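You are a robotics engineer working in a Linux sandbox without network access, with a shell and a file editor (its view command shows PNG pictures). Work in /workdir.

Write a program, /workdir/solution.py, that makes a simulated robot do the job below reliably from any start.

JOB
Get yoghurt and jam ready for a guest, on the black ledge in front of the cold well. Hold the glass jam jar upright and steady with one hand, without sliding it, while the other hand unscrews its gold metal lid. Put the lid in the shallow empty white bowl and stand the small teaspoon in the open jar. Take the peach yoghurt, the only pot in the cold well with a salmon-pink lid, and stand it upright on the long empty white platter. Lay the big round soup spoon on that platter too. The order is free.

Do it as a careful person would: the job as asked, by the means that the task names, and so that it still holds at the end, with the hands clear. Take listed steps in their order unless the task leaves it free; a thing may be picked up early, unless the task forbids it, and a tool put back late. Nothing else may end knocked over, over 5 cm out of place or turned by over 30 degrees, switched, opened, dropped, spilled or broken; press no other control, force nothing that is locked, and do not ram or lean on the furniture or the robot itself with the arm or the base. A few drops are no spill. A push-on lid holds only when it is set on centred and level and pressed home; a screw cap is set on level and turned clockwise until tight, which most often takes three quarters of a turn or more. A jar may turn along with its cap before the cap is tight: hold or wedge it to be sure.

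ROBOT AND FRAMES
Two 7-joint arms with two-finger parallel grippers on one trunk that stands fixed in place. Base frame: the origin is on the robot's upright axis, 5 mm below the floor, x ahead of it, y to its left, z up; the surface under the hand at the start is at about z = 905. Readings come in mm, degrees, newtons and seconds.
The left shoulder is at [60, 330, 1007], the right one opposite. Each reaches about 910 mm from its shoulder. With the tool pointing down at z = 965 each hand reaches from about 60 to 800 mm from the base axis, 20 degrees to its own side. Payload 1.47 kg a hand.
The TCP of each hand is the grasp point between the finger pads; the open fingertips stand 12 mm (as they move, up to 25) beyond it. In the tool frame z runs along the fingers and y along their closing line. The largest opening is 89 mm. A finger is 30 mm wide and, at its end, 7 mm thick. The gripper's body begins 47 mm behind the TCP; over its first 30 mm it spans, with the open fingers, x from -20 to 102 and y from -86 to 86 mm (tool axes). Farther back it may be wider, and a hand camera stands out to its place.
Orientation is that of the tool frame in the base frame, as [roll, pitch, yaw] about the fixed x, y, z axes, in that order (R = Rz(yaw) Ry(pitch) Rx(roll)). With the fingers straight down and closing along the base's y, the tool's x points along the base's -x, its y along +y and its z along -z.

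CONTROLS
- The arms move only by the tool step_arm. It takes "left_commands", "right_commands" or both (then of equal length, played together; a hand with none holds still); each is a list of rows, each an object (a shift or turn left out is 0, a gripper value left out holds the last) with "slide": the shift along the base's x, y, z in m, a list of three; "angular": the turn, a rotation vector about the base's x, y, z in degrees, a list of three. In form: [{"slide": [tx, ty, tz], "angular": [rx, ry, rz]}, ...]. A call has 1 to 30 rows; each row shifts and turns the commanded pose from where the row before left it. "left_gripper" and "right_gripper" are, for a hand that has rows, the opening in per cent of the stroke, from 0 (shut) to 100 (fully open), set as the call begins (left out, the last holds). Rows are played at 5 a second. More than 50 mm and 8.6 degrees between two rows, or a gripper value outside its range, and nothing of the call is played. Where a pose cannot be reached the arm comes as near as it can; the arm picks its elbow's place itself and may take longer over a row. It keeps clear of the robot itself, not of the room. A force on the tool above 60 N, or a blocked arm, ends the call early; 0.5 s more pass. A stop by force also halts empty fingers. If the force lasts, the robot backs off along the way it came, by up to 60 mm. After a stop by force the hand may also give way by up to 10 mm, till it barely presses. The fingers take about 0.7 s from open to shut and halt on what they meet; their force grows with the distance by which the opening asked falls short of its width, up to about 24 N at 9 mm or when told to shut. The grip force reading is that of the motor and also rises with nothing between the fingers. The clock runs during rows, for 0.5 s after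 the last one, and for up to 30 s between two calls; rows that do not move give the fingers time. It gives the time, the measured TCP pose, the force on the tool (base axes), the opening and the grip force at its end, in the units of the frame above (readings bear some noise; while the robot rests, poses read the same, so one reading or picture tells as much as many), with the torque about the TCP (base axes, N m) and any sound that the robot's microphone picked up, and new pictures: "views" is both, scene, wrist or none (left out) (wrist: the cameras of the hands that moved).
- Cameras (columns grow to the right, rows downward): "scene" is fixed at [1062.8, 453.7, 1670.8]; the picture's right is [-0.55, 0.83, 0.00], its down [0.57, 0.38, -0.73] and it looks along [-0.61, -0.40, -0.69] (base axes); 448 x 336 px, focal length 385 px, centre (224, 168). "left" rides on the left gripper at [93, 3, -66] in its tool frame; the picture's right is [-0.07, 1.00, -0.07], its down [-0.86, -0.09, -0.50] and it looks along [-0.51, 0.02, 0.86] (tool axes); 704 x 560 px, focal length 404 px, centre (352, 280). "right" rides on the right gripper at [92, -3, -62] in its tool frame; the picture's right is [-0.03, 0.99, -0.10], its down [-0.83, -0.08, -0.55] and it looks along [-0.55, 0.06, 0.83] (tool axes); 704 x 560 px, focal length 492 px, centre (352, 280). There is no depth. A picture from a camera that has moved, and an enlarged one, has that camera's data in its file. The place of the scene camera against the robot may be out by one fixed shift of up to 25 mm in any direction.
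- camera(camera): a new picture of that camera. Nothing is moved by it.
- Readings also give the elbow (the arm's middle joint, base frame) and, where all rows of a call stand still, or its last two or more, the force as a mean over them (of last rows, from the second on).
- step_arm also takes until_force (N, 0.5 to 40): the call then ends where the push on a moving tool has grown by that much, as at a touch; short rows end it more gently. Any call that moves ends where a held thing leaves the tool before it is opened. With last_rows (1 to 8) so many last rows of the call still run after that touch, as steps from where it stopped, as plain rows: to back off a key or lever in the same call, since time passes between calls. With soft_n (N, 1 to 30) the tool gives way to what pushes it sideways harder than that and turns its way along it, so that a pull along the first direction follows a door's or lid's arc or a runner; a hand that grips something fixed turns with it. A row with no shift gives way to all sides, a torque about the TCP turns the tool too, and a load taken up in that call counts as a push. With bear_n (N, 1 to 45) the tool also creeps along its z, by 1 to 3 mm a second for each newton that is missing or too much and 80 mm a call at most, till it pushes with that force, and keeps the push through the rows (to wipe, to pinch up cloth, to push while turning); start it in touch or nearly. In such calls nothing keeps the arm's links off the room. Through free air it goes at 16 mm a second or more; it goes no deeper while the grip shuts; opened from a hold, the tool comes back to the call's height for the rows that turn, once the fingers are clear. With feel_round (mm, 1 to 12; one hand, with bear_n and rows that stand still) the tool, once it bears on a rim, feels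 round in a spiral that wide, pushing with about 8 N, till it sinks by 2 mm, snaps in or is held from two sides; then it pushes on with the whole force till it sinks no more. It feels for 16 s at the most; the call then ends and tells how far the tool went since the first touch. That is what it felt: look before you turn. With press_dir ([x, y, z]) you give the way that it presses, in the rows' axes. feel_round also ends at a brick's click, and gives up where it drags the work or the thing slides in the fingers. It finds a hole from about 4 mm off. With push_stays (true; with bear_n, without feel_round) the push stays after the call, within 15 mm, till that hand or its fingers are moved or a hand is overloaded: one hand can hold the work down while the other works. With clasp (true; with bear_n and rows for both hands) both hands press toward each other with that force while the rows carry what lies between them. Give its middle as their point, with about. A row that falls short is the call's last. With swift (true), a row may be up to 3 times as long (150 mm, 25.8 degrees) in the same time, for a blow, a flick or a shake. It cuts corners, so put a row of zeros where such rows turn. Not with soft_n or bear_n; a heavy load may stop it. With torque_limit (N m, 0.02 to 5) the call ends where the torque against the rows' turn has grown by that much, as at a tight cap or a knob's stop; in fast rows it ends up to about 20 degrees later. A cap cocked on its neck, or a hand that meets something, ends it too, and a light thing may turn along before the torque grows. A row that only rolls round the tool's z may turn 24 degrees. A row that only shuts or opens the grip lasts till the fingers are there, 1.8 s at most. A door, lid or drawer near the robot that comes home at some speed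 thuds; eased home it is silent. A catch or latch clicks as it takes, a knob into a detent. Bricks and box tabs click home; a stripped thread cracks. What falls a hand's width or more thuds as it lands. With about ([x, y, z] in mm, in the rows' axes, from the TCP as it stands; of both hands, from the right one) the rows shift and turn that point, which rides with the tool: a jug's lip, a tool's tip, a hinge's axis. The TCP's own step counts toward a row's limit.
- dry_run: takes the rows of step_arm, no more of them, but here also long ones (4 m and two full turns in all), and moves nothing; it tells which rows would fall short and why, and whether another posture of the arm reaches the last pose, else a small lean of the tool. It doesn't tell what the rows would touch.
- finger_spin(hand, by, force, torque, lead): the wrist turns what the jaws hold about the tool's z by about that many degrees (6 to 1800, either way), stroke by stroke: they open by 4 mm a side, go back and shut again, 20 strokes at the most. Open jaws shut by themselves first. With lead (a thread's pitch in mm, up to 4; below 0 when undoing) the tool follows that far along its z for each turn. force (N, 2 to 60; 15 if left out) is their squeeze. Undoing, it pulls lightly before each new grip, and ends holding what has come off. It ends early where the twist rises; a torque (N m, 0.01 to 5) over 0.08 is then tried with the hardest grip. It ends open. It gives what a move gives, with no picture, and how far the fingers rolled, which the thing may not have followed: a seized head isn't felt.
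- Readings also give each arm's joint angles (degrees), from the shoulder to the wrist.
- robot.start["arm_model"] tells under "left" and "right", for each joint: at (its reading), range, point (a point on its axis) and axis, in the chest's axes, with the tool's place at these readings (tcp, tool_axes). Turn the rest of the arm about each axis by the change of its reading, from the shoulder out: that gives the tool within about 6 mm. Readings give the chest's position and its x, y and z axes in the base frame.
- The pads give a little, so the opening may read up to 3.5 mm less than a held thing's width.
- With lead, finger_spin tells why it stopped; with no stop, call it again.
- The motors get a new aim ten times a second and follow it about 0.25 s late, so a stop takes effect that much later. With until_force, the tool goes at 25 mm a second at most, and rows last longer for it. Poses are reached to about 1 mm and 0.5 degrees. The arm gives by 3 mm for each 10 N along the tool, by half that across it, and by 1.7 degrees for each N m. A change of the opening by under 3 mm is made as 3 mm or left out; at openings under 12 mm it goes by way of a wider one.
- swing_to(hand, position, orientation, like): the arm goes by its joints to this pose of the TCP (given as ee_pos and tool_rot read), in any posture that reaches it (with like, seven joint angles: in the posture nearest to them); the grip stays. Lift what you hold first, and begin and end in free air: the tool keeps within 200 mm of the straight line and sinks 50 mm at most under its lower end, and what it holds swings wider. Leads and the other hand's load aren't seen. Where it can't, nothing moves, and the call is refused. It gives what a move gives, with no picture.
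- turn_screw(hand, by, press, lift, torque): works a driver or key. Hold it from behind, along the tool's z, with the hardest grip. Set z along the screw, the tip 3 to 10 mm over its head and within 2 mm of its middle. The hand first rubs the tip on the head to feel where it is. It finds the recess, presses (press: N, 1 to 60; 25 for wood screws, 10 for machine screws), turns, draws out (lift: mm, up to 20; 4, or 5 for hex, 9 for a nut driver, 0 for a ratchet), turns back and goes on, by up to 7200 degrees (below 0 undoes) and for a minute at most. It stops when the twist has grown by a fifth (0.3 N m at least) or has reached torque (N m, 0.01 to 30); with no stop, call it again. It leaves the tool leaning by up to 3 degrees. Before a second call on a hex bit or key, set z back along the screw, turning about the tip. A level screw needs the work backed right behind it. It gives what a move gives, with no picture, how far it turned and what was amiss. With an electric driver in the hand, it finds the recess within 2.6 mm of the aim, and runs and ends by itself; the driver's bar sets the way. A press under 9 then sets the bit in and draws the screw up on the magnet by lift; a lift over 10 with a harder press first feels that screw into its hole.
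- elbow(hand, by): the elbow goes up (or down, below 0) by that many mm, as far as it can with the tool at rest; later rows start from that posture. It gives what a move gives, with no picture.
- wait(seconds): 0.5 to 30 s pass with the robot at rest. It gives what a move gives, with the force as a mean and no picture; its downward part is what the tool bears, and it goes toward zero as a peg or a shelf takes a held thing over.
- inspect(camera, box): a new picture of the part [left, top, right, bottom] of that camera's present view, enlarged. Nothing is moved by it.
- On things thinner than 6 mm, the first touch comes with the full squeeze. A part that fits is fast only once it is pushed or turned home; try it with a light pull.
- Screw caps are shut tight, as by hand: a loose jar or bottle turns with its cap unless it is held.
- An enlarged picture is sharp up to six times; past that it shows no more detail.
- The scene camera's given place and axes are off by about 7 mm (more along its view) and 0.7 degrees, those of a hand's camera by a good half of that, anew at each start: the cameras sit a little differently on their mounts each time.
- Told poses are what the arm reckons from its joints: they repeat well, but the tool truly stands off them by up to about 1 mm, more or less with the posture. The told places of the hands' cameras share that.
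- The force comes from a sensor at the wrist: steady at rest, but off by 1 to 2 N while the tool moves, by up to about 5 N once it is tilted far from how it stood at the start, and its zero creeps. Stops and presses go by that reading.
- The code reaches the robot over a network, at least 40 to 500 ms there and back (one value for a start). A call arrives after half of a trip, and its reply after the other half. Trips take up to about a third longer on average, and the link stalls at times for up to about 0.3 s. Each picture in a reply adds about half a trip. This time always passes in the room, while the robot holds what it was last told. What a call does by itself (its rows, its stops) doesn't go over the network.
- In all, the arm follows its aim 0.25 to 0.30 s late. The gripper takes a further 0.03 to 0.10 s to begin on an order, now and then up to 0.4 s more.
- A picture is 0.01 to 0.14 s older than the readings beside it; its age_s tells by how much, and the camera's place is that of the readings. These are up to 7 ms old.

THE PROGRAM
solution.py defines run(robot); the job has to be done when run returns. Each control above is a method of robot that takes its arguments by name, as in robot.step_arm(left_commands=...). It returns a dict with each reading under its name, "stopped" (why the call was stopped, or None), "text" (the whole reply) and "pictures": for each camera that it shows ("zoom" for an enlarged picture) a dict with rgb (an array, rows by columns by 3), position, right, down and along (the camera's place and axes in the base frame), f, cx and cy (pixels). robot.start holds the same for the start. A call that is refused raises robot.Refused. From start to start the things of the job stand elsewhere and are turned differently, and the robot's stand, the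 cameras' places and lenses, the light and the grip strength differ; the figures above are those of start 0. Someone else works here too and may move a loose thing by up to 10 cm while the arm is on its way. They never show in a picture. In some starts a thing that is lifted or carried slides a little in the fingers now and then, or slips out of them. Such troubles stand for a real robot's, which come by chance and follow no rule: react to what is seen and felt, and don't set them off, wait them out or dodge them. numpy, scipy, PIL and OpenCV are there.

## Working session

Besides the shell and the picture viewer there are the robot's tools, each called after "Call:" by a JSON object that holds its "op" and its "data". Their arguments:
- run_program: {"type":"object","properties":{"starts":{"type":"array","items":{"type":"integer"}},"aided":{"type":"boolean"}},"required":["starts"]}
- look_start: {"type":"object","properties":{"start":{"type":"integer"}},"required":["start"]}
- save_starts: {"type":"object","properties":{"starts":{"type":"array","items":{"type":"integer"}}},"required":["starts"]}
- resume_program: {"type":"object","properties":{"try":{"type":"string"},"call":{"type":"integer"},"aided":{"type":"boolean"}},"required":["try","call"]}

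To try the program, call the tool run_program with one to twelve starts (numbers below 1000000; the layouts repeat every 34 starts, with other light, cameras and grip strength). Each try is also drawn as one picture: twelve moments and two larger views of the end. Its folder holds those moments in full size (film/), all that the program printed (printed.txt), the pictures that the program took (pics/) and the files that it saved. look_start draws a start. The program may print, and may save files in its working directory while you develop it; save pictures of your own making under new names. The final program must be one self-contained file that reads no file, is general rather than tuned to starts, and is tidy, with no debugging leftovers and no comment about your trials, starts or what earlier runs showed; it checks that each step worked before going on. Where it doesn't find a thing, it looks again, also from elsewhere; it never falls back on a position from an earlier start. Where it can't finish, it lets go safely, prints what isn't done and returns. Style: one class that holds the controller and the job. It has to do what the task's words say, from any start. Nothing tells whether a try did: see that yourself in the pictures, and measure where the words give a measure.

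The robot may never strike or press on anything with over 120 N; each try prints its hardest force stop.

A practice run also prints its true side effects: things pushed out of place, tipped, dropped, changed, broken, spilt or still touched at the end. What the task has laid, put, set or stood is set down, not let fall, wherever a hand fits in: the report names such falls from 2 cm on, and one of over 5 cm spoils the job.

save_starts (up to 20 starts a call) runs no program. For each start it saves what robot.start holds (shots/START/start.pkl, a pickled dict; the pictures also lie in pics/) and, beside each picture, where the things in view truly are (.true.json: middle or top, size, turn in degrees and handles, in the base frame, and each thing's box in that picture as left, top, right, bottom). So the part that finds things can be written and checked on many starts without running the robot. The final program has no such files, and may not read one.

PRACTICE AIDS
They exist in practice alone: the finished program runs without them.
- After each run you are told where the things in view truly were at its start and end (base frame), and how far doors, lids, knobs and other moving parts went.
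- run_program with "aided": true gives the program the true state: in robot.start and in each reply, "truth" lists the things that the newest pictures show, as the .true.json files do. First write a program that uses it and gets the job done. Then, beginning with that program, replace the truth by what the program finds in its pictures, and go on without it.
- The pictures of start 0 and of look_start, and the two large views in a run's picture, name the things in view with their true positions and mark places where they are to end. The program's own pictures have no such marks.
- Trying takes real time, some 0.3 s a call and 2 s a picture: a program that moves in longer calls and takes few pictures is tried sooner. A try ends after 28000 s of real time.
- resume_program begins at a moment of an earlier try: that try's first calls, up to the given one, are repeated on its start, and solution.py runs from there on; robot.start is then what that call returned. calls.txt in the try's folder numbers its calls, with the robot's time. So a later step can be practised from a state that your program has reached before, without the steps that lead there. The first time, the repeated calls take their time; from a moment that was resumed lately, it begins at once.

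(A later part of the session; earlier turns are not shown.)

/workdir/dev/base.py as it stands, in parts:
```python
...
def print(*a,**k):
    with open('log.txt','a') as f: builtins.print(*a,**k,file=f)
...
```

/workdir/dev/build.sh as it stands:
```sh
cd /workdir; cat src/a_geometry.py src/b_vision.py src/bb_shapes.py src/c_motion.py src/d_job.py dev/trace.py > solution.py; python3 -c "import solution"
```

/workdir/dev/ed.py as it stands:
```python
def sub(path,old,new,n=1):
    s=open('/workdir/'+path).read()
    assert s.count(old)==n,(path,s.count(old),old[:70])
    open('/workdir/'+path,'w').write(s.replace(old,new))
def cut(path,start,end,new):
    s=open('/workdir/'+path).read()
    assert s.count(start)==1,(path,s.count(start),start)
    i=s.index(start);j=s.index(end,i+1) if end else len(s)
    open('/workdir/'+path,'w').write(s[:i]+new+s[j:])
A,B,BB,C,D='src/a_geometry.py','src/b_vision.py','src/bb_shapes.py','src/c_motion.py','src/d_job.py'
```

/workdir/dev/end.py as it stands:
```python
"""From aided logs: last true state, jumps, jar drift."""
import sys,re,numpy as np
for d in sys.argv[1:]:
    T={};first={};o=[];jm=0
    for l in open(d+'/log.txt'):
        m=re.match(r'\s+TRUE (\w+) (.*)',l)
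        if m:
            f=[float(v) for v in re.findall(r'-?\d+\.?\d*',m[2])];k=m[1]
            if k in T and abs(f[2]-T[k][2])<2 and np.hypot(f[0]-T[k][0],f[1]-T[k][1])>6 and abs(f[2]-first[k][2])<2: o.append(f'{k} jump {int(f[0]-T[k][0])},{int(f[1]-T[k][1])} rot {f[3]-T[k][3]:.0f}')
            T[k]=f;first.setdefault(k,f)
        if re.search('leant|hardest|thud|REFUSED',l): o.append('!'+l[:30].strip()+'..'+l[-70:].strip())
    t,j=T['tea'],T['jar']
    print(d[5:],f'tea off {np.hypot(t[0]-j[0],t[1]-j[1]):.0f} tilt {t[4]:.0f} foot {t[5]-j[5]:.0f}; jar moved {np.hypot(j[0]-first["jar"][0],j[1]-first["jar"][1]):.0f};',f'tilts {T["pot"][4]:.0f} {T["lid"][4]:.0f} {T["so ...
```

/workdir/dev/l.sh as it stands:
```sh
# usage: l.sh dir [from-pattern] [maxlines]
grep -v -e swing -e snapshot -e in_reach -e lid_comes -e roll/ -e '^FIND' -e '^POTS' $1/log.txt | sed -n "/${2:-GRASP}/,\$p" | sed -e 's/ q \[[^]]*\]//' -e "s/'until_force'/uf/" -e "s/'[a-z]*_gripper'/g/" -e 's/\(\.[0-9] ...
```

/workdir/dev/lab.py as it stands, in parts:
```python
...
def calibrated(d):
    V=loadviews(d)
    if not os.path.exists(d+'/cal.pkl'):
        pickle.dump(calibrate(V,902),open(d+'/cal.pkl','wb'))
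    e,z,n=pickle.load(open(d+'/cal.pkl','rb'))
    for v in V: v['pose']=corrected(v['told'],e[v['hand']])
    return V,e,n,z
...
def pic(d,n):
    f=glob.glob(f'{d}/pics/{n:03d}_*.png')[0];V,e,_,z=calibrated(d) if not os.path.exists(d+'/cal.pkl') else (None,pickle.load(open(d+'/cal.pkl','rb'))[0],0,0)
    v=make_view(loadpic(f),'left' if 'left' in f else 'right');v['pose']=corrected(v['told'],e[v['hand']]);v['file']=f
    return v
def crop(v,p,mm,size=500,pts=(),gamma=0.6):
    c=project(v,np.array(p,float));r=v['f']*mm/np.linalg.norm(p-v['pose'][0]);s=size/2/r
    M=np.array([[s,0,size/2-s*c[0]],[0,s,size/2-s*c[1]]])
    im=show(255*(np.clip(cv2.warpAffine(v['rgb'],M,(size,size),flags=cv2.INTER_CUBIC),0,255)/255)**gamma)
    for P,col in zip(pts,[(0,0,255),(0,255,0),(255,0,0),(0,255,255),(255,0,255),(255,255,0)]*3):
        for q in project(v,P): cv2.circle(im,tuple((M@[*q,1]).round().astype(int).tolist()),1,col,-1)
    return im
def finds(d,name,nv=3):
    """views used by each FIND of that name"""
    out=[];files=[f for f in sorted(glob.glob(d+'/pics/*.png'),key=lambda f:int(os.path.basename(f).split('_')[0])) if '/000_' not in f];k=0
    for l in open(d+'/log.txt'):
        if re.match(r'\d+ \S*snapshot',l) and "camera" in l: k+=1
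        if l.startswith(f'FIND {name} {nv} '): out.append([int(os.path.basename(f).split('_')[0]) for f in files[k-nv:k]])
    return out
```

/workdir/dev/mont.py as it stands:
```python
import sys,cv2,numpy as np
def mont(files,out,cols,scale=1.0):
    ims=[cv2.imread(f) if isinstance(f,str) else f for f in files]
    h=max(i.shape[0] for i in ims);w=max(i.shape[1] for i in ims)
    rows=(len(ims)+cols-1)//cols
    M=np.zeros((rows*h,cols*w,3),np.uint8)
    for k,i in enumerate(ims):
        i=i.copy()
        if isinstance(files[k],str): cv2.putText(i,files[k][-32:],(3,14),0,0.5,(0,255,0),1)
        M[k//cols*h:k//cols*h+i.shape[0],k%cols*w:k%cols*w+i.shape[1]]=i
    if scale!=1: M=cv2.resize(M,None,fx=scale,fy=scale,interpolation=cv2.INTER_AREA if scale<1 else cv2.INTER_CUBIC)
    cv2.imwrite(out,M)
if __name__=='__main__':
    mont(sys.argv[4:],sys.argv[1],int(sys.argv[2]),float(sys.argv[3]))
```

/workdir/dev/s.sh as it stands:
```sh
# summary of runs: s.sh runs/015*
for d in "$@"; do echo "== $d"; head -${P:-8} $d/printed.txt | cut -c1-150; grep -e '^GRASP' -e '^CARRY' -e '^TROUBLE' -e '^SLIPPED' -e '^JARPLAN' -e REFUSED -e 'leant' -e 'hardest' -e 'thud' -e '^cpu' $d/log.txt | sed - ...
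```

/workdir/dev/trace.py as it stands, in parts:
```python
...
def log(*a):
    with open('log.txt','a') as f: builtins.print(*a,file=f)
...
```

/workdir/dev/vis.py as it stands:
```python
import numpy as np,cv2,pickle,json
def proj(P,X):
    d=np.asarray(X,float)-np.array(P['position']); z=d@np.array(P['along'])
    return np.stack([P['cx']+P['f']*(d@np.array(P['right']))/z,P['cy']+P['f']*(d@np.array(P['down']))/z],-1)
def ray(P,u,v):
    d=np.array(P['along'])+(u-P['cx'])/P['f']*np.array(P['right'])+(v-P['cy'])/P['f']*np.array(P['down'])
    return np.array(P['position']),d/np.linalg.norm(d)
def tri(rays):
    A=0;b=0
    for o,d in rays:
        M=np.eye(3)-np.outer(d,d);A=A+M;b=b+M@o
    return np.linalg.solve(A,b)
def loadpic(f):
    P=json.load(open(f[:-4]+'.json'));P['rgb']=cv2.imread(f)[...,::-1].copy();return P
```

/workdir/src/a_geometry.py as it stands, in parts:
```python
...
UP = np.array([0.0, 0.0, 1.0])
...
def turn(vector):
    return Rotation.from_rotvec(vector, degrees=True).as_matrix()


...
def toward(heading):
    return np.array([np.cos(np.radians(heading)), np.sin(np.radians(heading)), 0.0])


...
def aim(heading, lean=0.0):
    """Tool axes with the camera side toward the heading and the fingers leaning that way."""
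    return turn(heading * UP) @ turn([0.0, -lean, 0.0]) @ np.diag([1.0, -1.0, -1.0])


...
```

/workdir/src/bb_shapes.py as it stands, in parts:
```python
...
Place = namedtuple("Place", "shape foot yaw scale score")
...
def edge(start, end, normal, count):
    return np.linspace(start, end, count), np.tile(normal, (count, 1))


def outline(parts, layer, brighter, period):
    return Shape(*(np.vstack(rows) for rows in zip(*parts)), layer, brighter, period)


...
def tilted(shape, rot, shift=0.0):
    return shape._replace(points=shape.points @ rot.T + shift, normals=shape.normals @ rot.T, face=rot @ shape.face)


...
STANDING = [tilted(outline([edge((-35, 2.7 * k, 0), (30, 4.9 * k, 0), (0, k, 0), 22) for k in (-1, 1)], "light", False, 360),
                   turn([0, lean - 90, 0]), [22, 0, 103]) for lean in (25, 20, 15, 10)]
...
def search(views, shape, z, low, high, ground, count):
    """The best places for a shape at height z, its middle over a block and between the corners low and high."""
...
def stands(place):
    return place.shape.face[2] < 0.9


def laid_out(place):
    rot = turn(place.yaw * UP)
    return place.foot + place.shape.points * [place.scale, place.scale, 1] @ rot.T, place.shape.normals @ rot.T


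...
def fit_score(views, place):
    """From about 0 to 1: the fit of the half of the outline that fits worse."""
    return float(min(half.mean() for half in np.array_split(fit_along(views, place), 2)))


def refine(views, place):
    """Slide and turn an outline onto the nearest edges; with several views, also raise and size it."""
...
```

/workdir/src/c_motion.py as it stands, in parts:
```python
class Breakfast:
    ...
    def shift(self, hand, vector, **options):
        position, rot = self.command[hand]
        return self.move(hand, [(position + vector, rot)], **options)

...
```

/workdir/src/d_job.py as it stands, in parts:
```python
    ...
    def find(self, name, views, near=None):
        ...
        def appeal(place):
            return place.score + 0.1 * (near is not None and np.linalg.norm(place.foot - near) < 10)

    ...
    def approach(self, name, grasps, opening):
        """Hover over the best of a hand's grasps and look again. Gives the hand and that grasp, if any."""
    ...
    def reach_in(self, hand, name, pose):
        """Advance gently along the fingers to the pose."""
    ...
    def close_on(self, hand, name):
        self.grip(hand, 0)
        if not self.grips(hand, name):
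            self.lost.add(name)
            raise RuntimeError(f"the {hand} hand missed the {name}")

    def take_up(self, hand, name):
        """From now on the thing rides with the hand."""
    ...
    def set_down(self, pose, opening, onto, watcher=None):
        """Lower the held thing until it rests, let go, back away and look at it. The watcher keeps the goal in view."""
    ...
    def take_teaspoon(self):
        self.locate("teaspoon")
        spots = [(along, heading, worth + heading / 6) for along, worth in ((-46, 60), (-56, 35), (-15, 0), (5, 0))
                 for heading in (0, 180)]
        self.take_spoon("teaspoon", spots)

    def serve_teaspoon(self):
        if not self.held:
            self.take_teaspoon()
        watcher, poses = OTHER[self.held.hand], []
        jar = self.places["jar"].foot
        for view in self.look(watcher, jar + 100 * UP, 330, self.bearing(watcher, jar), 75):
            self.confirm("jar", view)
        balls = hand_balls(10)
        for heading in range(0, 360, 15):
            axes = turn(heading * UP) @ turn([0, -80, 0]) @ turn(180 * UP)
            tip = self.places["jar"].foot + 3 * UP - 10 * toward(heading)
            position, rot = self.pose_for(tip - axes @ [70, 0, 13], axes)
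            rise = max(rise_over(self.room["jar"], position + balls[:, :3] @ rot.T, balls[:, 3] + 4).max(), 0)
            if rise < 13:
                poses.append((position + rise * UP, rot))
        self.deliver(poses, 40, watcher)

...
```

```bash
cd /workdir && cat > /tmp/a.py <<'E'
exec(open('/workdir/dev/lab.py').read())
d='runs/018_start24'
calibrated(d)
F=finds(d,'teaspoon');print(F[:3])
ims=[]
for ns in F[:1]:
    V=[pic(d,n) for n in ns]
    foot=np.array([420,-114,901.])
    leans = [Place(shape, foot, yaw, 1.0, 0.0) for shape in STANDING for yaw in range(0, 360, 4)]
    p=refine(V,max(leans,key=lambda p:fit_score(V,p)));print(p[1:],[round(fit_score([v],p),2) for v in V])
    for v in V: ims.append(crop(v,foot+[0,0,100],70,500,[laid_out(p)[0]]))
cv2.imwrite('/tmp/o.png',np.hstack(ims))
E
python3 /tmp/a.py
```

```text
[[217, 221, 224], [269, 272, 276], [318, 321, 325]]
(array([ 420.4, -113.1,  901.7]), np.float64(156.030242394007), np.float64(0.9990233318400221), 0.6722398320655114) [0.77, 0.46, 0.74]
```

View /tmp/o.png

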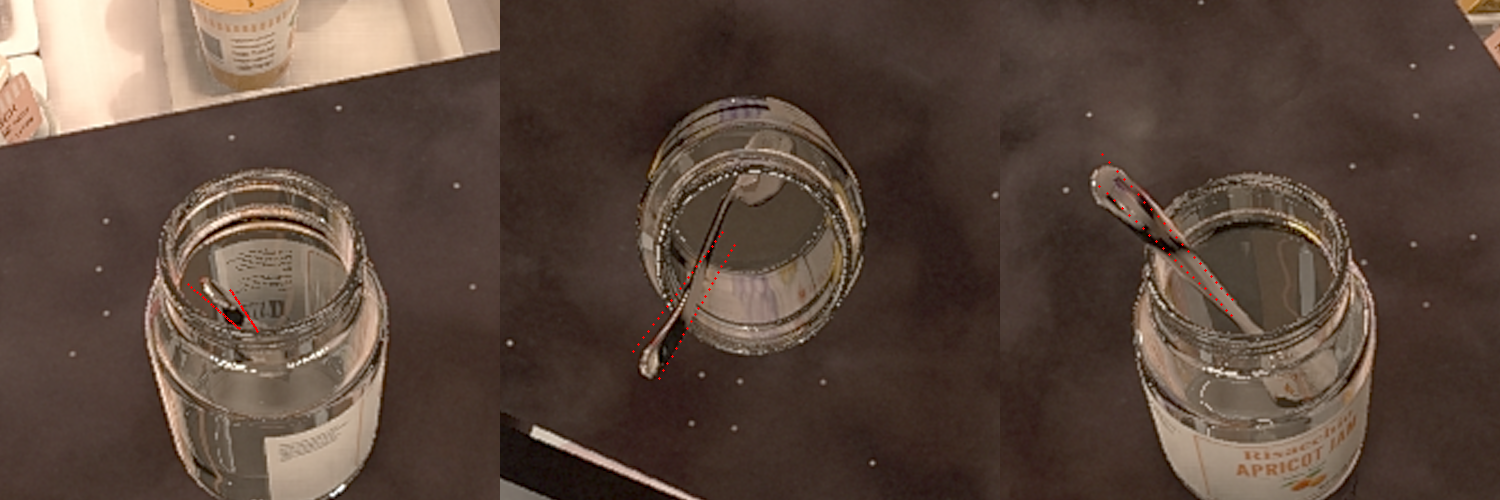

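```bash
cd /workdir && cat > /tmp/a.py <<'E'
exec(open('/workdir/dev/lab.py').read())
H=outline([edge((-35, 2.7 * k, 0), (30, 4.9 * k, 0), (0, k, 0), 22) for k in (-1, 1)], "light", False, 360)
S2={(l,r):tilted(H,turn([0,l-90,0])@turn([r,0,0]),[22-abs(r)/45,0,103]) for l in (25,20,15,10) for r in (0,-45,45,90)}
for d in ['runs/018_start24','runs/018_start25','runs/018_start28','runs/018_start31','runs/017_start22','runs/017_start20','runs/017_start17']:
    calibrated(d)
    F=finds(d,'teaspoon')
    l=[l for l in open(d+'/log.txt') if l.startswith('NOTE jar')][-1]
    foot=np.array([float(x) for x in re.search(r'\[(.*?)\]',l).group(1).split()])
    for ns in F[:4]:
        V=[pic(d,n) for n in ns]
        t=time.time();out=[]
        for S in ({k:s for k,s in S2.items() if k[1]==0},S2):
            leans = [(k,Place(shape, foot, yaw, 1.0, 0.0)) for k,shape in S.items() for yaw in range(0, 360, 4)]
            leans.sort(key=lambda p:-fit_score(V,p[1]))
            k,p=leans[0];p=refine(V,p);out.append((k,round(p.yaw),round(p.score,2)))
        k,p=max([(k,refine(V,p)) for k,p in leans[:8]],key=lambda a:a[1].score);out.append((k,round(p.yaw),round(p.score,2)))
        print(d,out,round(time.time()-t,1))
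E
python3 /tmp/a.py
```

```text
runs/018_start24 [((25, 0), 155, 0.67), ((25, 0), 155, 0.67), ((25, 0), 155, 0.67)] 0.6
runs/018_start24 [((25, 0), 147, 0.62), ((25, 0), 147, 0.62), ((25, -45), 152, 0.66)] 0.6
runs/018_start24 [((25, 0), 153, 0.67), ((25, -45), 152, 0.63), ((25, 0), 153, 0.67)] 0.6
runs/018_start24 [((10, 0), 147, 0.63), ((25, 90), 148, 0.62), ((10, 90), 132, 0.68)] 0.6
runs/018_start25 [((25, 0), 212, 0.35), ((20, 45), 227, 0.51), ((20, 45), 234, 0.55)] 0.6
runs/018_start25 [((25, 0), 40, 0.82), ((25, 0), 40, 0.82), ((25, 0), 40, 0.82)] 0.6
runs/018_start25 [((10, 0), 34, 0.79), ((10, 0), 34, 0.79), ((10, 0), 34, 0.79)] 0.6
runs/018_start28 [((15, 0), 243, 0.43), ((25, 90), 300, 0.55), ((25, 90), 300, 0.55)] 0.6
runs/018_start28 [((15, 0), 5, 0.77), ((15, 0), 5, 0.77), ((10, 0), 6, 0.79)] 0.6
runs/018_start28 [((20, 0), 4, 0.73), ((20, 0), 4, 0.73), ((10, 0), 6, 0.8)] 0.6
runs/018_start31 [((10, 0), 241, 0.47), ((10, -45), 294, 0.52), ((20, -45), 281, 0.52)] 0.6
runs/018_start31 [((25, 0), 90, 0.75), ((25, -45), 96, 0.79), ((25, -45), 96, 0.79)] 0.6
runs/018_start31 [((25, 0), 93, 0.84), ((25, 0), 93, 0.84), ((25, -45), 98, 0.84)] 0.6
runs/017_start22 [((10, 0), 120, 0.47), ((10, 45), 140, 0.56), ((10, 90), 184, 0.59)] 0.6
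runs/017_start22 [((25, 0), 70, 0.8), ((25, 0), 70, 0.8), ((25, 0), 70, 0.8)] 0.6
runs/017_start22 [((20, 0), 72, 0.8), ((20, 0), 72, 0.8), ((20, 0), 71, 0.81)] 0.6
runs/017_start20 [((10, 0), 58, 0.36), ((25, -45), 105, 0.52), ((25, 45), 155, 0.55)] 0.6
runs/017_start20 [((20, 0), 269, 0.79), ((20, 0), 269, 0.79), ((20, 45), 270, 0.84)] 0.6
runs/017_start20 [((20, 0), 270, 0.87), ((20, 45), 270, 0.84), ((20, 0), 270, 0.87)] 0.6
runs/017_start17 [((10, 0), 216, 0.29), ((25, 90), 220, 0.57), ((25, 90), 220, 0.57)] 0.6
runs/017_start17 [((25, 0), 109, 0.78), ((25, 0), 109, 0.78), ((25, 0), 112, 0.82)] 0.6
runs/017_start17 [((25, 0), 109, 0.71), ((25, 0), 109, 0.71), ((25, 0), 109, 0.72)] 0.6
```

```bash
cd /workdir && cp -r src bak/src_018 && cat > /tmp/e.py <<'E'
import sys; sys.path.insert(0,'/workdir/dev')
from ed import *
sub(D,"""            return place.score + 0.1 * (near is not None and np.linalg.norm(place.foot - near) < 10)""",
"""            return place.score + 0.1 * (stands(place) or near is not None and np.linalg.norm(place.foot - near) < 10)""")
sub(D,'''    def serve_teaspoon(self):
        if not self.held:
            self.take_teaspoon()
''','''    def stand_anew(self):
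        """Take the teaspoon that has fallen into the jar by its handle, lift it, and stand it there by hand."""
        place = self.places["teaspoon"]
        handle = place.foot + 28 * toward(place.yaw) + 136 * UP
        grasps = [((handle, aim(place.yaw + flip)), 0) for flip in (0, 180)]
        hand, pose = self.approach("teaspoon", lambda hand: grasps, 40)
        if hand is None:
            raise RuntimeError("no hand has a way to the teaspoon")
        self.reach_in(hand, "teaspoon", pose)
        self.close_on(hand, "teaspoon")
        self.take_up(hand, "teaspoon")
        self.shift(hand, 30 * UP, step=4)
        self.set_down(pose, 40, "jar")

    def serve_teaspoon(self):
        if not self.held and stands(self.places["teaspoon"]):
            return self.stand_anew()
        if not self.held:
            self.take_teaspoon()
''')
E
python3 /tmp/e.py; cat dev/exp.py; sed -n 176,182p runs/018_start24/calls.txt; grep -n -e '^CAL' -e '^COUNTER' runs/018_start24/log.txt
```

```text
def boot(robot):
    b=Breakfast.__new__(Breakfast);t=Trace(robot);st=robot.start
    b.robot=t;b.state=st
    b.arms={h:read_arm_model(st,h) for h in SIDE};b.command={h:b.pose(h) for h in SIDE};b.held=None;b.setbacks=0
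    b.mount={h:(np.array([92.,0,-64]),np.array([[0,1,0],[-.85,0,-.527],[-.527,0,.85]]).T) for h in SIDE}
    b.mount_error={h:np.zeros(6) for h in SIDE};b.places={};b.ways_out=[];b.lost=set();b.fallen=set();b.hard_to_see=set();b.handed_on={}
    b.random=np.random.default_rng(0);b.table=900;b.room={"counter": Block(np.array([900.0, 0.0]), 0.0, (680.0, 2000.0), 0.0, 1010)}
    return b
176 342.2 s dry_run
177 344.8 s step_arm
178 349.3 s step_arm
179 351.5 s swing_to
180 353.6 s swing_to
181 356.3 s swing_to
182 359.1 s swing_to
44:CAL 901.1031484486223 521 {'left': array([ 2.28643123,  1.11673744,  2.44741426, -0.43707229,  0.42425997,
47:COUNTER -2.0 292 580 -344
```

```bash
cd /workdir && sh dev/build.sh; W=120 sh dev/s.sh runs/018_start2[5-9] runs/018_start3* | grep -v -e ^GRASP -e ^CARRY -e JARPLAN; python3 dev/end.py runs/018*
```

```text
== runs/018_start25
the teaspoon didn't get to the jar
the teaspoon slipped out of the right hand
180 deliver/carry/move r 30 t 366.7 [443.4,-282.6,1051.1] [180,0,54] F [-0.4,0.1,0.3] w 0.0 22.8 q [32,-19,-21,121,-7,77
TROUBLE the teaspoon didn't get to the jar
SLIPPED teaspoon [ 417. -319. 1025.]
cpu 45.647349996
== runs/018_start26
cpu 53.004991858
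== runs/018_start27
the lid isn't where it was
TROUBLE the lid isn't where it was
cpu 63.554534612000005
== runs/018_start28
the soup spoon isn't where it was
the teaspoon isn't where it was
TROUBLE the soup spoon isn't where it was
TROUBLE the teaspoon isn't where it was
cpu 50.375716884999996
== runs/018_start29
the left hand can't get out of the way
TROUBLE the left hand can't get out of the way
REFUSED swing_to it found no way there; nothing moved
REFUSED swing_to it found no way there; nothing moved
REFUSED swing_to it found no way there; nothing moved
REFUSED swing_to it found no way there; nothing moved
REFUSED swing_to it found no way there; nothing moved
REFUSED swing_to it found no way there; nothing moved
REFUSED swing_to it found no way there; nothing moved
REFUSED swing_to it found no way there; nothing moved
REFUSED swing_to it found no way there; nothing moved
REFUSED swing_to it found no way there; nothing moved
REFUSED swing_to it found no way there; nothing moved
REFUSED swing_to it found no way there; nothing moved
REFUSED swing_to it found no way there; nothing moved
REFUSED swing_to it found no way there; nothing moved
REFUSED swing_to it found no way there; nothing moved
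REFUSED swing_to it found no way there; nothing moved
REFUSED swing_to it found no way there; nothing moved
REFUSED swing_to it found no way there; nothing moved
cpu 72.038286043
== runs/018_start30
the soup spoon isn't where it was
the lid isn't where it was
TROUBLE the soup spoon isn't where it was
TROUBLE the lid isn't where it was
cpu 59.187556023999996
== runs/018_start31
the teaspoon isn't where it was
TROUBLE the teaspoon isn't where it was
REFUSED swing_to it found no way there; nothing moved
REFUSED swing_to it found no way there; nothing moved
REFUSED swing_to it found no way there; nothing moved
cpu 59.195474528999995
== runs/018_start32
cpu 47.653841211
018_start15 tea off 1 tilt 66 foot -1; jar moved 1; tilts 0 0 1
018_start24 tea off 9 tilt 111 foot -1; jar moved 0; tilts 1 0 1 !178 deliver/carry/move r 20  t..eld thing left the tool; the commanded pose is now the measured one']
018_start25 tea off 1 tilt 66 foot 0; jar moved 0; tilts 0 0 1 !180 deliver/carry/move r 30  t..eld thing left the tool; the commanded pose is now the measured one']
018_start26 tea off 1 tilt 66 foot 0; jar moved 0; tilts 0 0 1
018_start27 tea off 2 tilt 65 foot 0; jar moved 3; tilts 0 0 0
018_start28 tea off 11 tilt 77 foot 1; jar moved 1; tilts 0 0 14
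018_start29 tea off 1 tilt 66 foot 0; jar moved 0; tilts 1 0 0 !REFUSED swing_to it found no w..REFUSED swing_to it found no way there; nothing moved !REFUSED swing_to it found no w..REFUSED swing_to it found no way there; nothing moved !REFUSED swing_to it found no w..REFUSED swing_to it found no way there; nothing moved !REFUSED swing_to it found no w..REFUSED swing_to it found no way there; nothing moved !REFUSED swing_to it found no w..REFUSED swing_to it found no way there; nothing moved !REFUSED swing_to it found no w..REFUSED swing_to it found no way there; nothing moved !REFUSED swing_to it found no w..REFUSED swing_to it found no way there; nothing moved !REFUSED swing_to it found no w..REFUSED swing_to it found no way there; nothing moved !REFUSED swing_to it found no w..REFUSED swing_to it found no way there; nothing moved !REFUSED swing_to it found no w..REFUSED swing_to it found no way there; nothing moved !REFUSED swing_to it found no w..REFUSED swing_to it found no way there; nothing moved !REFUSED swing_to it found no w..REFUSED swing_to it found no way there; nothing moved !REFUSED swing_to it found no w..REFUSED swing_to it found no way there; nothing moved !REFUSED swing_to it found no w..REFUSED swing_to it found no way there; nothing moved !REFUSED swing_to it found no w..REFUSED swing_to it found no way there; nothing moved !REFUSED swing_to it found no w..REFUSED swing_to it found no way there; nothing moved !REFUSED swing_to it found no w..REFUSED swing_to it found no way there; nothing moved !REFUSED swing_to it found no w..REFUSED swing_to it found no way there; nothing moved
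018_start30 tea off 14 tilt 78 foot 2; jar moved 0; tilts 0 0 12
018_start31 tea off 2 tilt 65 foot 0; jar moved 2; tilts 0 0 0 !REFUSED swing_to it found no w..REFUSED swing_to it found no way there; nothing moved !REFUSED swing_to it found no w..REFUSED swing_to it found no way there; nothing moved !REFUSED swing_to it found no w..REFUSED swing_to it found no way there; nothing moved
018_start32 tea off 11 tilt 75 foot 2; jar moved 0; tilts 0 0 1
```

Call:
{"op": "run_program", "data": {"starts": [24], "aided": true}}

```text
start 24: the program ran to its end; ended at 1103 s after 619 calls; force stops 0; side effects: teaspoon on the floor; picture: runs/019_start24/film.png
truly, at the start (base frame, mm): apricot jam jar middle [419.0, -118.0, 952.0], turned 0.0 degrees; lid middle [419.0, -118.0, 1000.0], turned 0.0 degrees; spare bowl top [390.0, -427.0, 907.0], turned 120.0 degrees; teaspoon middle [322.0, -133.0, 908.0], turned -97.0 degrees; jam top [419.0, -118.0, 905.0], turned 0.0 degrees; peach yoghurt pot middle [728.0, -250.0, 804.0], turned -20.0 degrees; spare platter middle [506.0, 333.0, 911.0], turned 82.0 degrees; soup spoon middle [389.0, 61.0, 910.0], turned 47.0 degrees; spare bowl middle [390.0, -427.0, 926.0], turned 120.0 degrees; fridge thermostat middle [284.0, -140.0, 791.0], turned to -25.0 degrees (shut -75.0, open 75.0); fridge switch middle [294.0, -55.0, 793.0], turned to 10.0 degrees (shut -10.0, open 10.0)
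truly, at the end (base frame, mm): apricot jam jar middle [419.0, -119.0, 952.0], turned 0.0 degrees; lid middle [391.0, -428.0, 914.0], turned -40.0 degrees; spare bowl top [390.0, -427.0, 907.0], turned 120.0 degrees; jam top [419.0, -119.0, 905.0], turned 0.0 degrees; peach yoghurt pot middle [492.0, 241.0, 938.0], turned -4.0 degrees; spare platter middle [506.0, 333.0, 911.0], turned 82.0 degrees; soup spoon middle [496.0, 370.0, 914.0], turned 66.0 degrees; spare bowl middle [390.0, -427.0, 926.0], turned 120.0 degrees; cereal bowl middle [558.0, -688.0, 932.0], turned -140.0 degrees; kitchen scale tare button middle [594.0, -496.0, 920.0], slid to -0.0 (shut 0.0, open 2.0); side plate middle [455.0, 860.0, 942.0], turned -97.0 degrees; side plate middle [455.0, 860.0, 935.0], turned -102.0 degrees; side plate middle [455.0, 860.0, 929.0], turned -90.0 degrees; side plate middle [455.0, 860.0, 923.0], turned -89.0 degrees; foil lid middle [491.0, 239.0, 971.0], its own corners [[464.0, 217.0, 971.0], [516.0, 214.0, 971.0], [519.0, 265.0, 971.0], [468.0, 268.0, 970.0]], 100% lying open; side plate middle [455.0, 860.0, 917.0], turned -96.0 degrees
truly, parts that move: fridge thermostat turns from -75 (shut) to 75 (open) degrees: -25 at the start, -25 to -25 on the way, -25 at the end; fridge switch turns from -10 (shut) to 10 (open) degrees: 10 at the start, 10 to 10 on the way, 10 at the end; kitchen scale tare button slides from 0 (shut) to 2 (open) mm: -0 at the start, -0 to -0 on the way, -0 at the end; cold well thermostat turns from -75 (shut) to 75 (open) degrees: -25 at the start, -25 to -25 on the way, -25 at the end
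the teaspoon didn't get to the jar
the teaspoon slipped out of the right hand
the teaspoon is not to be seen
the teaspoon is not to be seen
the teaspoon is not to be seen
the teaspoon is not to be seen
the teaspoon is not to be seen
the teaspoon is not to be seen
the teaspoon is not to be seen
the teaspoon is not to be seen
the teaspoon is not to be seen
not done: the teaspoon hasn't been brought to the jar
```

```bash
cd /workdir && W=230 sh dev/l.sh runs/019_start24 "CARRY teaspoon" 12; echo; for d in runs/0*; do if grep -q '^SLIPPED' $d/log.txt 2>/dev/null; then echo == $d; grep -B14 '^SLIPPED' $d/log.txt | grep -e close_on -e '/move' -e SLIPPED -e CARRY | sed -e 's/ q \[[^]]*\]//' | cut -c1-170; fi; done
```

```text
CARRY teaspoon right 3 6 [ 418. -122. 1032.] 75 top 245
176 deliver/carry/move r 9  t 344.2 [327.7,-84.7,989.0] [-180,15,84] F [0.2,0.7,0.2] w 9.2 27.1   
      INHAND tea [-0.5 -0.2  1. ] tilt 1 0 w 9.2
      TRUE tea [322,-133,967] -97.0 1 [960.0,975.0] [[324.0,-113.0,967.0]]
177 deliver/carry/move r 20  t 346.4 [362.9,-100.2,1062.8] [180,-11,75] F [-0.1,0.3,0.6] w 0.0 22.4  stopped in row 8 (right hand): the held thing left the tool; the commanded pose is now the measured one ['heard: thud','stopped i
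      INHAND tea [  2.6 -78.7 120.6] tilt 51 26 w 0.0
      TRUE tea [285,-87,905] -130.0 51 [880.0,930.0] [[297.0,-72.0,907.0]]
TROUBLE the teaspoon didn't get to the jar
SLIPPED teaspoon [ 355. -130. 1016.]
      TRUE tea [250,113,35] -178.0 27 [-3.0,74.0] [[267.0,114.0,27.0]]
      TRUE tea [250,114,35] -179.0 35 [-5.0,76.0] [[267.0,115.0,27.0]]
190 sweep/park/grip r 1 {g: 100.0} t 371.5 [270.5,-559.2,1182.0] [180,-10,-45] F [0.0,0.3,0.8] w 88.8 0.1   

== runs/009_start6
CARRY teaspoon right 24 4 [ 392. -123. 1026.] 165 top 251
242 deliver/carry/move r 6  t 464.9 [426.9, -20.0, 959.8] [180, 0, -180] F [-0.2, 0.2, 0.0] w 8.8 27.8   
243 deliver/carry/move r 21  t 468.9 [400.9, -98.8, 1144.3] [180, -59, 169] F [0.7, 1.8, 0.8] w 0.0 22.6  stopped in row 16 (right hand): the held thing left the tool; th
SLIPPED teaspoon [ 404. -100. 1084.]
== runs/012_start4
143 serve_yoghurt/close_on/grip r 1 {'right_gripper': 0.0} t 249.8 [731.0, -311.1, 828.6] [180, -10, 40] F [0.9, 0.2, 1.7] w 69.5 24.5   
CARRY pot right 25 3 [488.  68. 962.] 40 top 187
145 deliver/carry/move r 22  t 255.2 [730.7, -311.3, 981.8] [-180, -10, 40] F [0.5, 0.1, -1.9] w 69.2 24.0   
146 deliver/carry/move r 30  t 257.6 [622.0, -279.4, 1028.9] [-180, -10, 40] F [0.3, 0.1, -0.6] w 0.0 19.8  stopped in row 8 (right hand): the held thing left the tool; t
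SLIPPED pot [ 626. -276.  967.]
== runs/012_start6
CARRY teaspoon right 24 4 [ 394. -124. 1022.] 165 top 243
198 deliver/carry/move r 6  t 378.1 [436.1, -19.2, 963.2] [180, 0, 180] F [-0.4, 0.3, 0.0] w 9.2 28.2   
199 deliver/carry/move r 21  t 379.5 [427.5, -39.8, 985.7] [180, -16, 177] F [0.0, 0.9, 0.3] w 0.0 22.4  stopped in row 4 (right hand): the held thing left the tool; the 
SLIPPED teaspoon [464. -42. 947.]
CARRY teaspoon right 46 5 [ 391. -126. 1022.] 119 top 242
263 deliver/carry/move r 5  t 488.8 [479.7, 10.9, 955.3] [180, 0, 135] F [0.1, 0.1, 0.1] w 9.2 0.1   
264 deliver/carry/move r 22  t 489.6 [478.3, 9.3, 957.5] [-180, -1, 135] F [-0.1, 0.3, 0.7] w 0.0 22.9  stopped in row 1 (right hand): the held thing left the tool; the c
SLIPPED teaspoon [510. -23. 930.]
== runs/016_start23
CARRY teaspoon left -7 9 [ 372.  216. 1022.] -120 top 245
192 deliver/carry/move l 4  t 368.0 [444.4, 4.0, 943.7] [180, 0, -62] F [-0.1, 0.3, -0.4] w 0.0 20.1  stopped in row 4 (left hand): the held thing left the tool; the comm
SLIPPED teaspoon [422.  46. 918.]
== runs/018_start24
CARRY teaspoon right 3 7 [ 417. -123. 1032.] 75 top 245
177 deliver/carry/move r 9  t 344.8 [327.4, -85.6, 988.9] [180, 15, 83] F [0.1, 0.5, 0.1] w 9.2 26.9   
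178 deliver/carry/move r 20  t 349.3 [416.9, -123.4, 1145.9] [-180, -65, 75] F [1.3, 0.6, 2.3] w 0.0 21.9  stopped in row 20 (right hand): the held thing left the tool; t
SLIPPED teaspoon [ 422. -104. 1093.]
== runs/018_start25
CARRY teaspoon right 9 6 [ 487. -283. 1026.] 60 top 242
179 deliver/carry/move r 8  t 361.0 [374.3, -280.4, 977.0] [-180, 0, -86] F [-0.3, 0.2, 0.2] w 9.2 28.0   
180 deliver/carry/move r 30  t 366.7 [443.4, -282.6, 1051.1] [180, 0, 54] F [-0.4, 0.1, 0.3] w 0.0 22.8  stopped in row 25 (right hand): the held thing left the tool; the
SLIPPED teaspoon [ 417. -319. 1025.]
== runs/019_start24
CARRY teaspoon right 3 6 [ 418. -122. 1032.] 75 top 245
176 deliver/carry/move r 9  t 344.2 [327.7, -84.7, 989.0] [-180, 15, 84] F [0.2, 0.7, 0.2] w 9.2 27.1   
177 deliver/carry/move r 20  t 346.4 [362.9, -100.2, 1062.8] [180, -11, 75] F [-0.1, 0.3, 0.6] w 0.0 22.4  stopped in row 8 (right hand): the held thing left the tool; th
SLIPPED teaspoon [ 355. -130. 1016.]
```

```bash
cd /workdir && cat > dev/slides.py <<'E'
import sys,re,numpy as np
for d in sys.argv[1:]:
    try: L=open(d+'/log.txt').read().split('\n')
    except: continue
    last={};out=[];call=''
    for l in L:
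        if re.match(r'\d+ ',l):
            call=l
            if 'close_on' in l: last={}
            m=re.search(r' w ([\d.]+) ([\d.]+) ',l)
            if m and ('carry' in l or 'set_down/feel' in l) and float(m.group(2))<12: out.append('lowforce@'+l.split()[0]+' '+m.group(0))
        m=re.match(r'\s+INHAND (\w+) \[(.*?)\] tilt (\d+) (\d+) w ([\d.]+)',l)
        if m:
            k=m.group(1);v=np.array([float(x) for x in m.group(2).split()]+[int(m.group(3))-int(m.group(4))])
            if k in last and (np.abs(v-last[k])>[2.5,2.5,2.5,3]).any() and 'set_down/grip' not in call: out.append(f"{k}@{call.split()[0]}:{call.split()[1].split('/')[1]} {(v-last[k]).round().astype(int).tolist()}")
            last[k]=v
    if out: print(d[5:],out)
E
python3 dev/slides.py runs/01*
```

```text
012_start3 ['tea@188:carry [0, 0, 0, 4]', 'tea@189:carry [0, -1, 0, -7]']
012_start4 ['pot@146:carry [-8, 14, 195, 76]']
012_start6 ['tea@199:carry [2, 6, 51, -16]', 'lowforce@263  w 9.2 0.1 ', 'tea@264:carry [5, 2, 11, -12]']
012_start8 ['tea@201:carry [1, 0, 0, -4]']
015_start4 ['lid@121:carry [0, 0, -4, 0]']
016_start23 ['tea@192:carry [-2, -5, 19, 13]', 'tea@228:carry [1, -1, 1, -44]', 'tea@229:carry [-1, 0, 0, -30]']
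017_start17 ['tea@199:carry [0, -1, 0, -70]']
017_start18 ['lid@115:carry [0, 0, -6, 0]', 'tea@176:carry [0, -1, -1, 4]', 'tea@177:carry [0, 0, 1, -7]']
017_start21 ['pot@136:carry [-1, -1, -3, 0]']
017_start9 ['soup@80:feel_down [0, 0, -3, -7]']
018_start15 ['tea@177:carry [0, 0, 0, -6]']
018_start24 ['tea@178:carry [-115, -5, 52, 29]']
018_start25 ['tea@180:carry [-22, 18, 125, 1]', 'tea@214:carry [0, 1, 0, -5]']
018_start26 ['lid@122:carry [0, 0, -6, 1]']
018_start32 ['lid@121:carry [0, -1, -8, 0]', 'pot@146:carry [0, -1, -3, 2]']
019_start24 ['pot@142:carry [0, 0, -3, 1]', 'tea@177:carry [3, -78, 120, 24]']
```

```bash
cd /workdir && for d in runs/012_start6 runs/016_start23 runs/018_start24 runs/019_start24 runs/018_start25 runs/015_start4 runs/018_start27; do echo == $d; python3 - $d <<'E'
import sys,re
call='';out=[]
for l in open(sys.argv[1]+'/log.txt'):
    if re.match(r'\d+ ',l): call=l
    m=re.match(r'\s+INHAND (\w+) \[(.*?)\] tilt (\d+) (\d+) w ([\d.]+)',l)
    if m:
        t=re.search(r' t ([\d.]+)',call)
        out.append(f"{m.group(1)} {call.split()[1].split('/')[1][:5]} {t and t.group(1)} [{' '.join(m.group(2).split())}] {int(m.group(3))-int(m.group(4))}")
print(' | '.join(out))
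E
done
```

```text
== runs/012_start6
soup carry 96.4 [0.4 -0.4 -0.9] 0 | soup carry 101.3 [-0. -1.1 -0.3] 3 | soup feel_ 105.7 [-0.2 -1.1 -1.] 3 | soup feel_ 107.9 [-0.3 -0.9 -0.3] 3 | soup feel_ 110.4 [0.3 -1.2 -1.3] 1 | lid shift 207.3 [0.9 0.3 -2.] 0 | lid carry 224.6 [0.4 0.3 -1.3] 0 | lid feel_ 229.7 [0.6 -0.4 -1.5] 0 | lid feel_ 231.9 [0.9 0.5 -1.4] 0 | lid feel_ 234.7 [0.7 0. -1.4] 0 | lid set_d 237.6 [0.6 0. 5.] 0 | pot carry 265.9 [0.5 0.8 0.9] 0 | pot carry 272.7 [1. 1.3 -0.] 0 | pot feel_ 277.0 [0.4 0.7 0.9] 0 | pot feel_ 279.2 [0.4 0.4 0.9] 0 | pot feel_ 281.6 [0.8 0.6 0.2] 0 | tea carry 324.0 [2. -1. -2.] 1 | tea carry 329.4 [1.7 -1. -1.4] 1 | tea feel_ 332.7 [1.9 -0.2 -1.2] 2 | tea feel_ 335.5 [2.3 -1. -1.9] 2 | tea set_d 336.8 [2.4 -1. -2.] 0 | tea carry 378.1 [0.2 0.7 -1.7] 1 | tea carry 379.5 [2.4 7.1 49.5] -15 | tea carry 439.4 [-0.4 -0.1 -0.9] 4 | tea carry 444.2 [-0.3 0.1 -0.4] 4 | tea feel_ 448.5 [-0.9 0.6 -0.7] 4 | tea feel_ 451.3 [-0.6 0.7 -1.] 4 | tea carry 488.8 [10.9 -0.4 20.] 11 | tea carry 489.6 [15.8 1.9 30.6] -1 | tea carry 549.9 [0.2 0.9 -0.] 1 | tea carry 556.7 [-0.1 0.9 -0.6] 0 | tea carry 559.7 [-0.1 0. -0.3] 0 | tea feel_ 567.2 [-0.4 0.1 -1.4] 0 | tea feel_ 569.4 [0. 0.2 -0.5] 0 | tea feel_ 571.3 [-0. 0.4 -0.4] 0 | tea set_d 574.4 [-8.7 -1.3 -4.7] -14
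== runs/016_start23
soup carry 97.7 [1.2 -0.5 -0.3] 3 | soup carry 102.5 [1.3 -0.4 -0.5] 3 | soup feel_ 106.5 [1.3 -0.1 -0.4] 3 | soup feel_ 108.7 [1.5 -0.4 -0.7] 3 | soup feel_ 111.2 [1.4 0.2 -0.4] 3 | soup set_d 113.8 [1. -0. -0.6] 0 | lid shift 195.6 [-1.2 -0.2 0.2] 0 | lid carry 210.2 [-1.4 -0.5 -0.4] 0 | lid feel_ 215.0 [-0.9 -0.2 0.2] 0 | lid feel_ 217.2 [-1.6 -0.4 0.4] 0 | lid feel_ 219.8 [-1.9 -0.4 -0.5] 0 | lid set_d 222.5 [-1.9 -0.2 4.3] 0 | pot serve 251.1 [-2.3 0.4 0.1] 0 | pot carry 256.5 [-2.2 0.7 0.3] 0 | pot carry 261.6 [-2.2 0. 0.4] 0 | pot feel_ 265.7 [-1.9 1. 0.5] 0 | pot feel_ 267.6 [-2.1 0.8 0.2] 0 | pot serve 305.7 [-0. 1.1 -2.4] 1 | pot carry 312.1 [-0.2 0.6 -1.7] 1 | pot feel_ 316.1 [-0.2 0.7 -1.7] 1 | pot feel_ 318.3 [0.1 0.7 -1.8] 1 | pot feel_ 321.1 [-0.3 1. -2.4] 0 | tea <gene 351.0 [3.3 0.5 -1.7] 5 | tea carry 368.0 [1.4 -4.1 17.7] 18 | tea carry 427.4 [2.6 0.6 -4.2] 91 | tea carry 434.2 [3.8 -0.7 -3.6] 47 | tea carry 436.8 [3. -0.4 -3.7] 17 | tea feel_ 444.2 [3.1 -0.5 -3.3] 17 | tea feel_ 446.3 [2.8 -0.2 -2.9] 17 | tea feel_ 447.9 [3. -0. -2.9] 17 | tea set_d 451.0 [-6.5 -0.3 -4.8] -14
== runs/018_start24
soup shift 105.7 [-0.5 0.2 0.6] 1 | soup carry 107.4 [0.2 -0. 0.4] 1 | soup carry 112.2 [-0.7 -0.1 0.3] 1 | soup feel_ 116.5 [-0.4 -0.3 0.8] 1 | soup feel_ 118.6 [-0.2 -0.2 0.2] 1 | soup feel_ 121.0 [-0.4 -0.5 0.6] 1 | lid shift 223.6 [0.8 -0.4 -0.6] 0 | lid carry 238.3 [1.6 0.1 -0.5] 0 | lid feel_ 243.4 [1.6 0. -1.] 0 | lid feel_ 245.6 [0.7 0.4 -0.4] 0 | lid feel_ 248.1 [0.7 -0.1 -1.] 0 | lid set_d 251.0 [0.6 -0.1 4.5] 0 | pot serve 278.3 [1.3 -1. -0.1] 1 | pot carry 284.0 [1.2 -0.5 -0.2] 1 | pot carry 290.8 [0.9 -0.9 -0.2] 1 | pot carry 293.3 [1.7 -1.7 0.1] 1 | pot feel_ 297.6 [1.6 -1.3 0.] 1 | pot feel_ 299.8 [1. -1.3 0.1] 1 | pot feel_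 302.3 [1.2 -1.2 0.1] 1 | tea shift 330.4 [-0. -0. -0.2] 1 | tea carry 344.8 [-0.5 0.1 0.3] 1 | tea carry 349.3 [-115.2 -5. 52.7] 30
== runs/019_start24
soup shift 103.4 [-0.4 0.4 0.9] 1 | soup carry 105.2 [-0.4 0.7 1.3] 0 | soup carry 110.0 [-0.4 -0.2 1.1] 0 | soup feel_ 114.2 [-0.4 -0.3 1.5] 0 | soup feel_ 116.4 [-0.2 -0.1 1.2] -1 | soup feel_ 118.7 [-0.1 -0.2 1.2] -1 | lid shift 220.3 [1.7 0.4 -0.4] 0 | lid carry 235.4 [1.8 0.2 -1.1] 0 | lid feel_ 240.4 [1.5 -0.4 -1.] 0 | lid feel_ 242.6 [1.3 -0.4 -0.7] 0 | lid feel_ 245.5 [2. 0.2 -0.1] 0 | lid set_d 249.1 [1.5 -0.3 4.4] 0 | pot serve 276.5 [-0.3 0.3 0.2] 0 | pot carry 283.1 [-0.3 0.3 0.1] 0 | pot carry 289.9 [0.1 0.1 -3.] 1 | pot carry 292.6 [0.1 -0.8 -2.9] 1 | pot feel_ 296.8 [-0.1 0.4 -2.9] 1 | pot feel_ 299.0 [-0.7 0.4 -2.4] 1 | pot feel_ 302.1 [-0.6 0.1 -2.4] 1 | tea shift 331.3 [-0.2 0.1 0.1] 1 | tea carry 344.2 [-0.5 -0.2 1.] 1 | tea carry 346.4 [2.6 -78.7 120.6] 25
== runs/018_start25
soup shift 106.4 [0. 0.3 0.2] 0 | soup carry 108.3 [0. -0.1 -0.] 0 | soup carry 113.3 [0.5 -0.2 -0.3] 0 | soup feel_ 118.0 [-0.5 -0.1 -0.1] 1 | soup feel_ 120.2 [0.3 -0.1 -0.7] 1 | soup feel_ 122.8 [0.4 0.5 0.4] 1 | lid shift 234.0 [-0.4 -0.5 -1.7] 0 | lid carry 254.2 [-0.4 -0.2 -1.6] 0 | lid feel_ 259.6 [-0.7 -0.1 -1.8] 0 | lid feel_ 261.9 [-1. 0. -1.9] 0 | lid feel_ 264.7 [-0.2 -0.1 -2.1] 0 | lid set_d 268.0 [-0.1 1. 4.3] 0 | pot serve 297.0 [-1.6 -0.4 -0.4] 0 | pot carry 301.4 [-0.9 0.1 -0.9] 0 | pot carry 306.2 [-1.5 -0.5 -0.3] 0 | pot feel_ 310.9 [-1.5 0.5 -1.] 0 | pot feel_ 313.2 [-1.6 0.3 -0.4] 0 | pot feel_ 315.7 [-1.4 -0.6 -0.4] 0 | tea shift 348.9 [0.1 -0.3 -0.8] 1 | tea carry 361.0 [-0.1 0.2 -1.2] 1 | tea carry 366.7 [-22.4 17.9 123.9] 2 | tea shift 416.7 [-0. 0.1 -0.9] 5 | tea carry 430.4 [0.4 -0.6 -0.4] 5 | tea carry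 437.3 [0.4 -0.2 -0.6] 5 | tea carry 443.8 [0.6 0.4 -0.7] 0 | tea feel_ 451.8 [-0. 0.2 -0.3] 0 | tea feel_ 454.1 [0.1 0.4 -0.4] 0 | tea feel_ 455.9 [0.8 0.2 -0.7] 0 | tea set_d 459.3 [-7.7 0.4 -8.5] -14
== runs/015_start4
soup carry 95.0 [0.3 0.8 1.6] 1 | soup carry 99.6 [0.4 0.4 1.8] 1 | soup feel_ 103.3 [-0.1 0.5 1.8] 1 | soup feel_ 105.3 [0. 0.3 1.1] 1 | soup feel_ 107.5 [-0.3 -0.2 0.8] 1 | lid shift 210.2 [-0.6 0.8 -0.4] 0 | lid carry 226.8 [-0.8 0.4 -4.6] 0 | lid feel_ 231.2 [-0.7 0.1 -5.] 0 | lid feel_ 233.3 [-0.9 0. -4.9] 0 | lid feel_ 236.4 [-0.5 -0.1 -4.6] 0 | lid set_d 238.8 [-0.7 -0.2 3.5] 0 | pot carry 264.9 [-1.8 -1.2 -0.3] 0 | pot carry 271.6 [-1.6 -0.5 -2.2] 0 | pot feel_ 276.0 [-1.7 -0.7 -2.3] 0 | pot feel_ 278.1 [-2.1 0.1 -2.7] 0 | pot feel_ 281.1 [-1.4 -0.5 -2.8] 0 | tea carry 317.8 [4.8 0.3 -1.6] 1 | tea carry 322.9 [6.1 0.7 -2.5] 0 | tea feel_ 329.9 [5.7 0.9 -2.3] 0 | tea feel_ 332.0 [5.8 1.3 -1.5] 0 | tea feel_ 333.4 [5.5 1.3 -1.9] 0 | tea set_d 336.1 [-7.7 1.7 -6.8] -14
== runs/018_start27
soup shift 106.9 [0.1 -0. -0.8] 2 | soup carry 109.2 [0.2 -0. -0.8] 2 | soup carry 114.1 [0.6 -0.6 -0.2] 2 | soup feel_ 118.8 [0.6 -0.8 -0.2] 2 | soup feel_ 121.0 [1.3 -0.7 -0.3] 2 | soup feel_ 123.7 [0.5 -0.6 -0.6] 2 | soup set_d 126.9 [1.4 -0.1 -0.6] 0 | lid shift 293.4 [0.4 -0.2 -1.8] 0 | lid carry 312.9 [0.2 -0.2 -2.] 0 | lid feel_ 318.4 [0.6 -0.1 -2.2] 0 | lid feel_ 320.8 [0.7 -0.6 -1.1] 0 | lid feel_ 323.9 [1.6 0.1 -2.2] 0 | lid set_d 327.0 [1.4 -0.6 4.1] 0 | pot serve 366.3 [0.8 -1. -1.7] 0 | pot carry 372.2 [0.3 -0.3 -1.5] 0 | pot carry 378.8 [0.2 -0.5 -2.6] 0 | pot feel_ 382.2 [0.7 -0.5 -2.5] 0 | pot feel_ 385.4 [0.6 -0.3 -2.4] 0 | pot serve 426.1 [1. 1. -2.4] 2 | pot carry 432.5 [1.1 0.7 -1.7] 2 | pot feel_ 437.2 [0.8 0.8 -1.9] 2 | pot feel_ 439.5 [0.5 0.5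 -2.6] 2 | pot feel_ 442.5 [-0.1 0.5 -2.7] 2 | pot set_d 445.6 [1. 0.5 -1.7] 0 | tea shift 477.7 [0.6 0.3 -0.4] 1 | tea carry 481.2 [1.2 -0.2 -1.] 1 | tea carry 488.1 [0.5 0.2 -1.1] 1 | tea carry 494.6 [0.6 -0.7 -1.] 0 | tea feel_ 502.3 [0.6 -1.1 -0.5] 0 | tea feel_ 504.5 [0.4 -0.5 -1.1] 0 | tea feel_ 506.3 [0.9 0.1 -0.6] 0 | tea set_d 509.9 [-12.4 2.6 -0.4] -15
```

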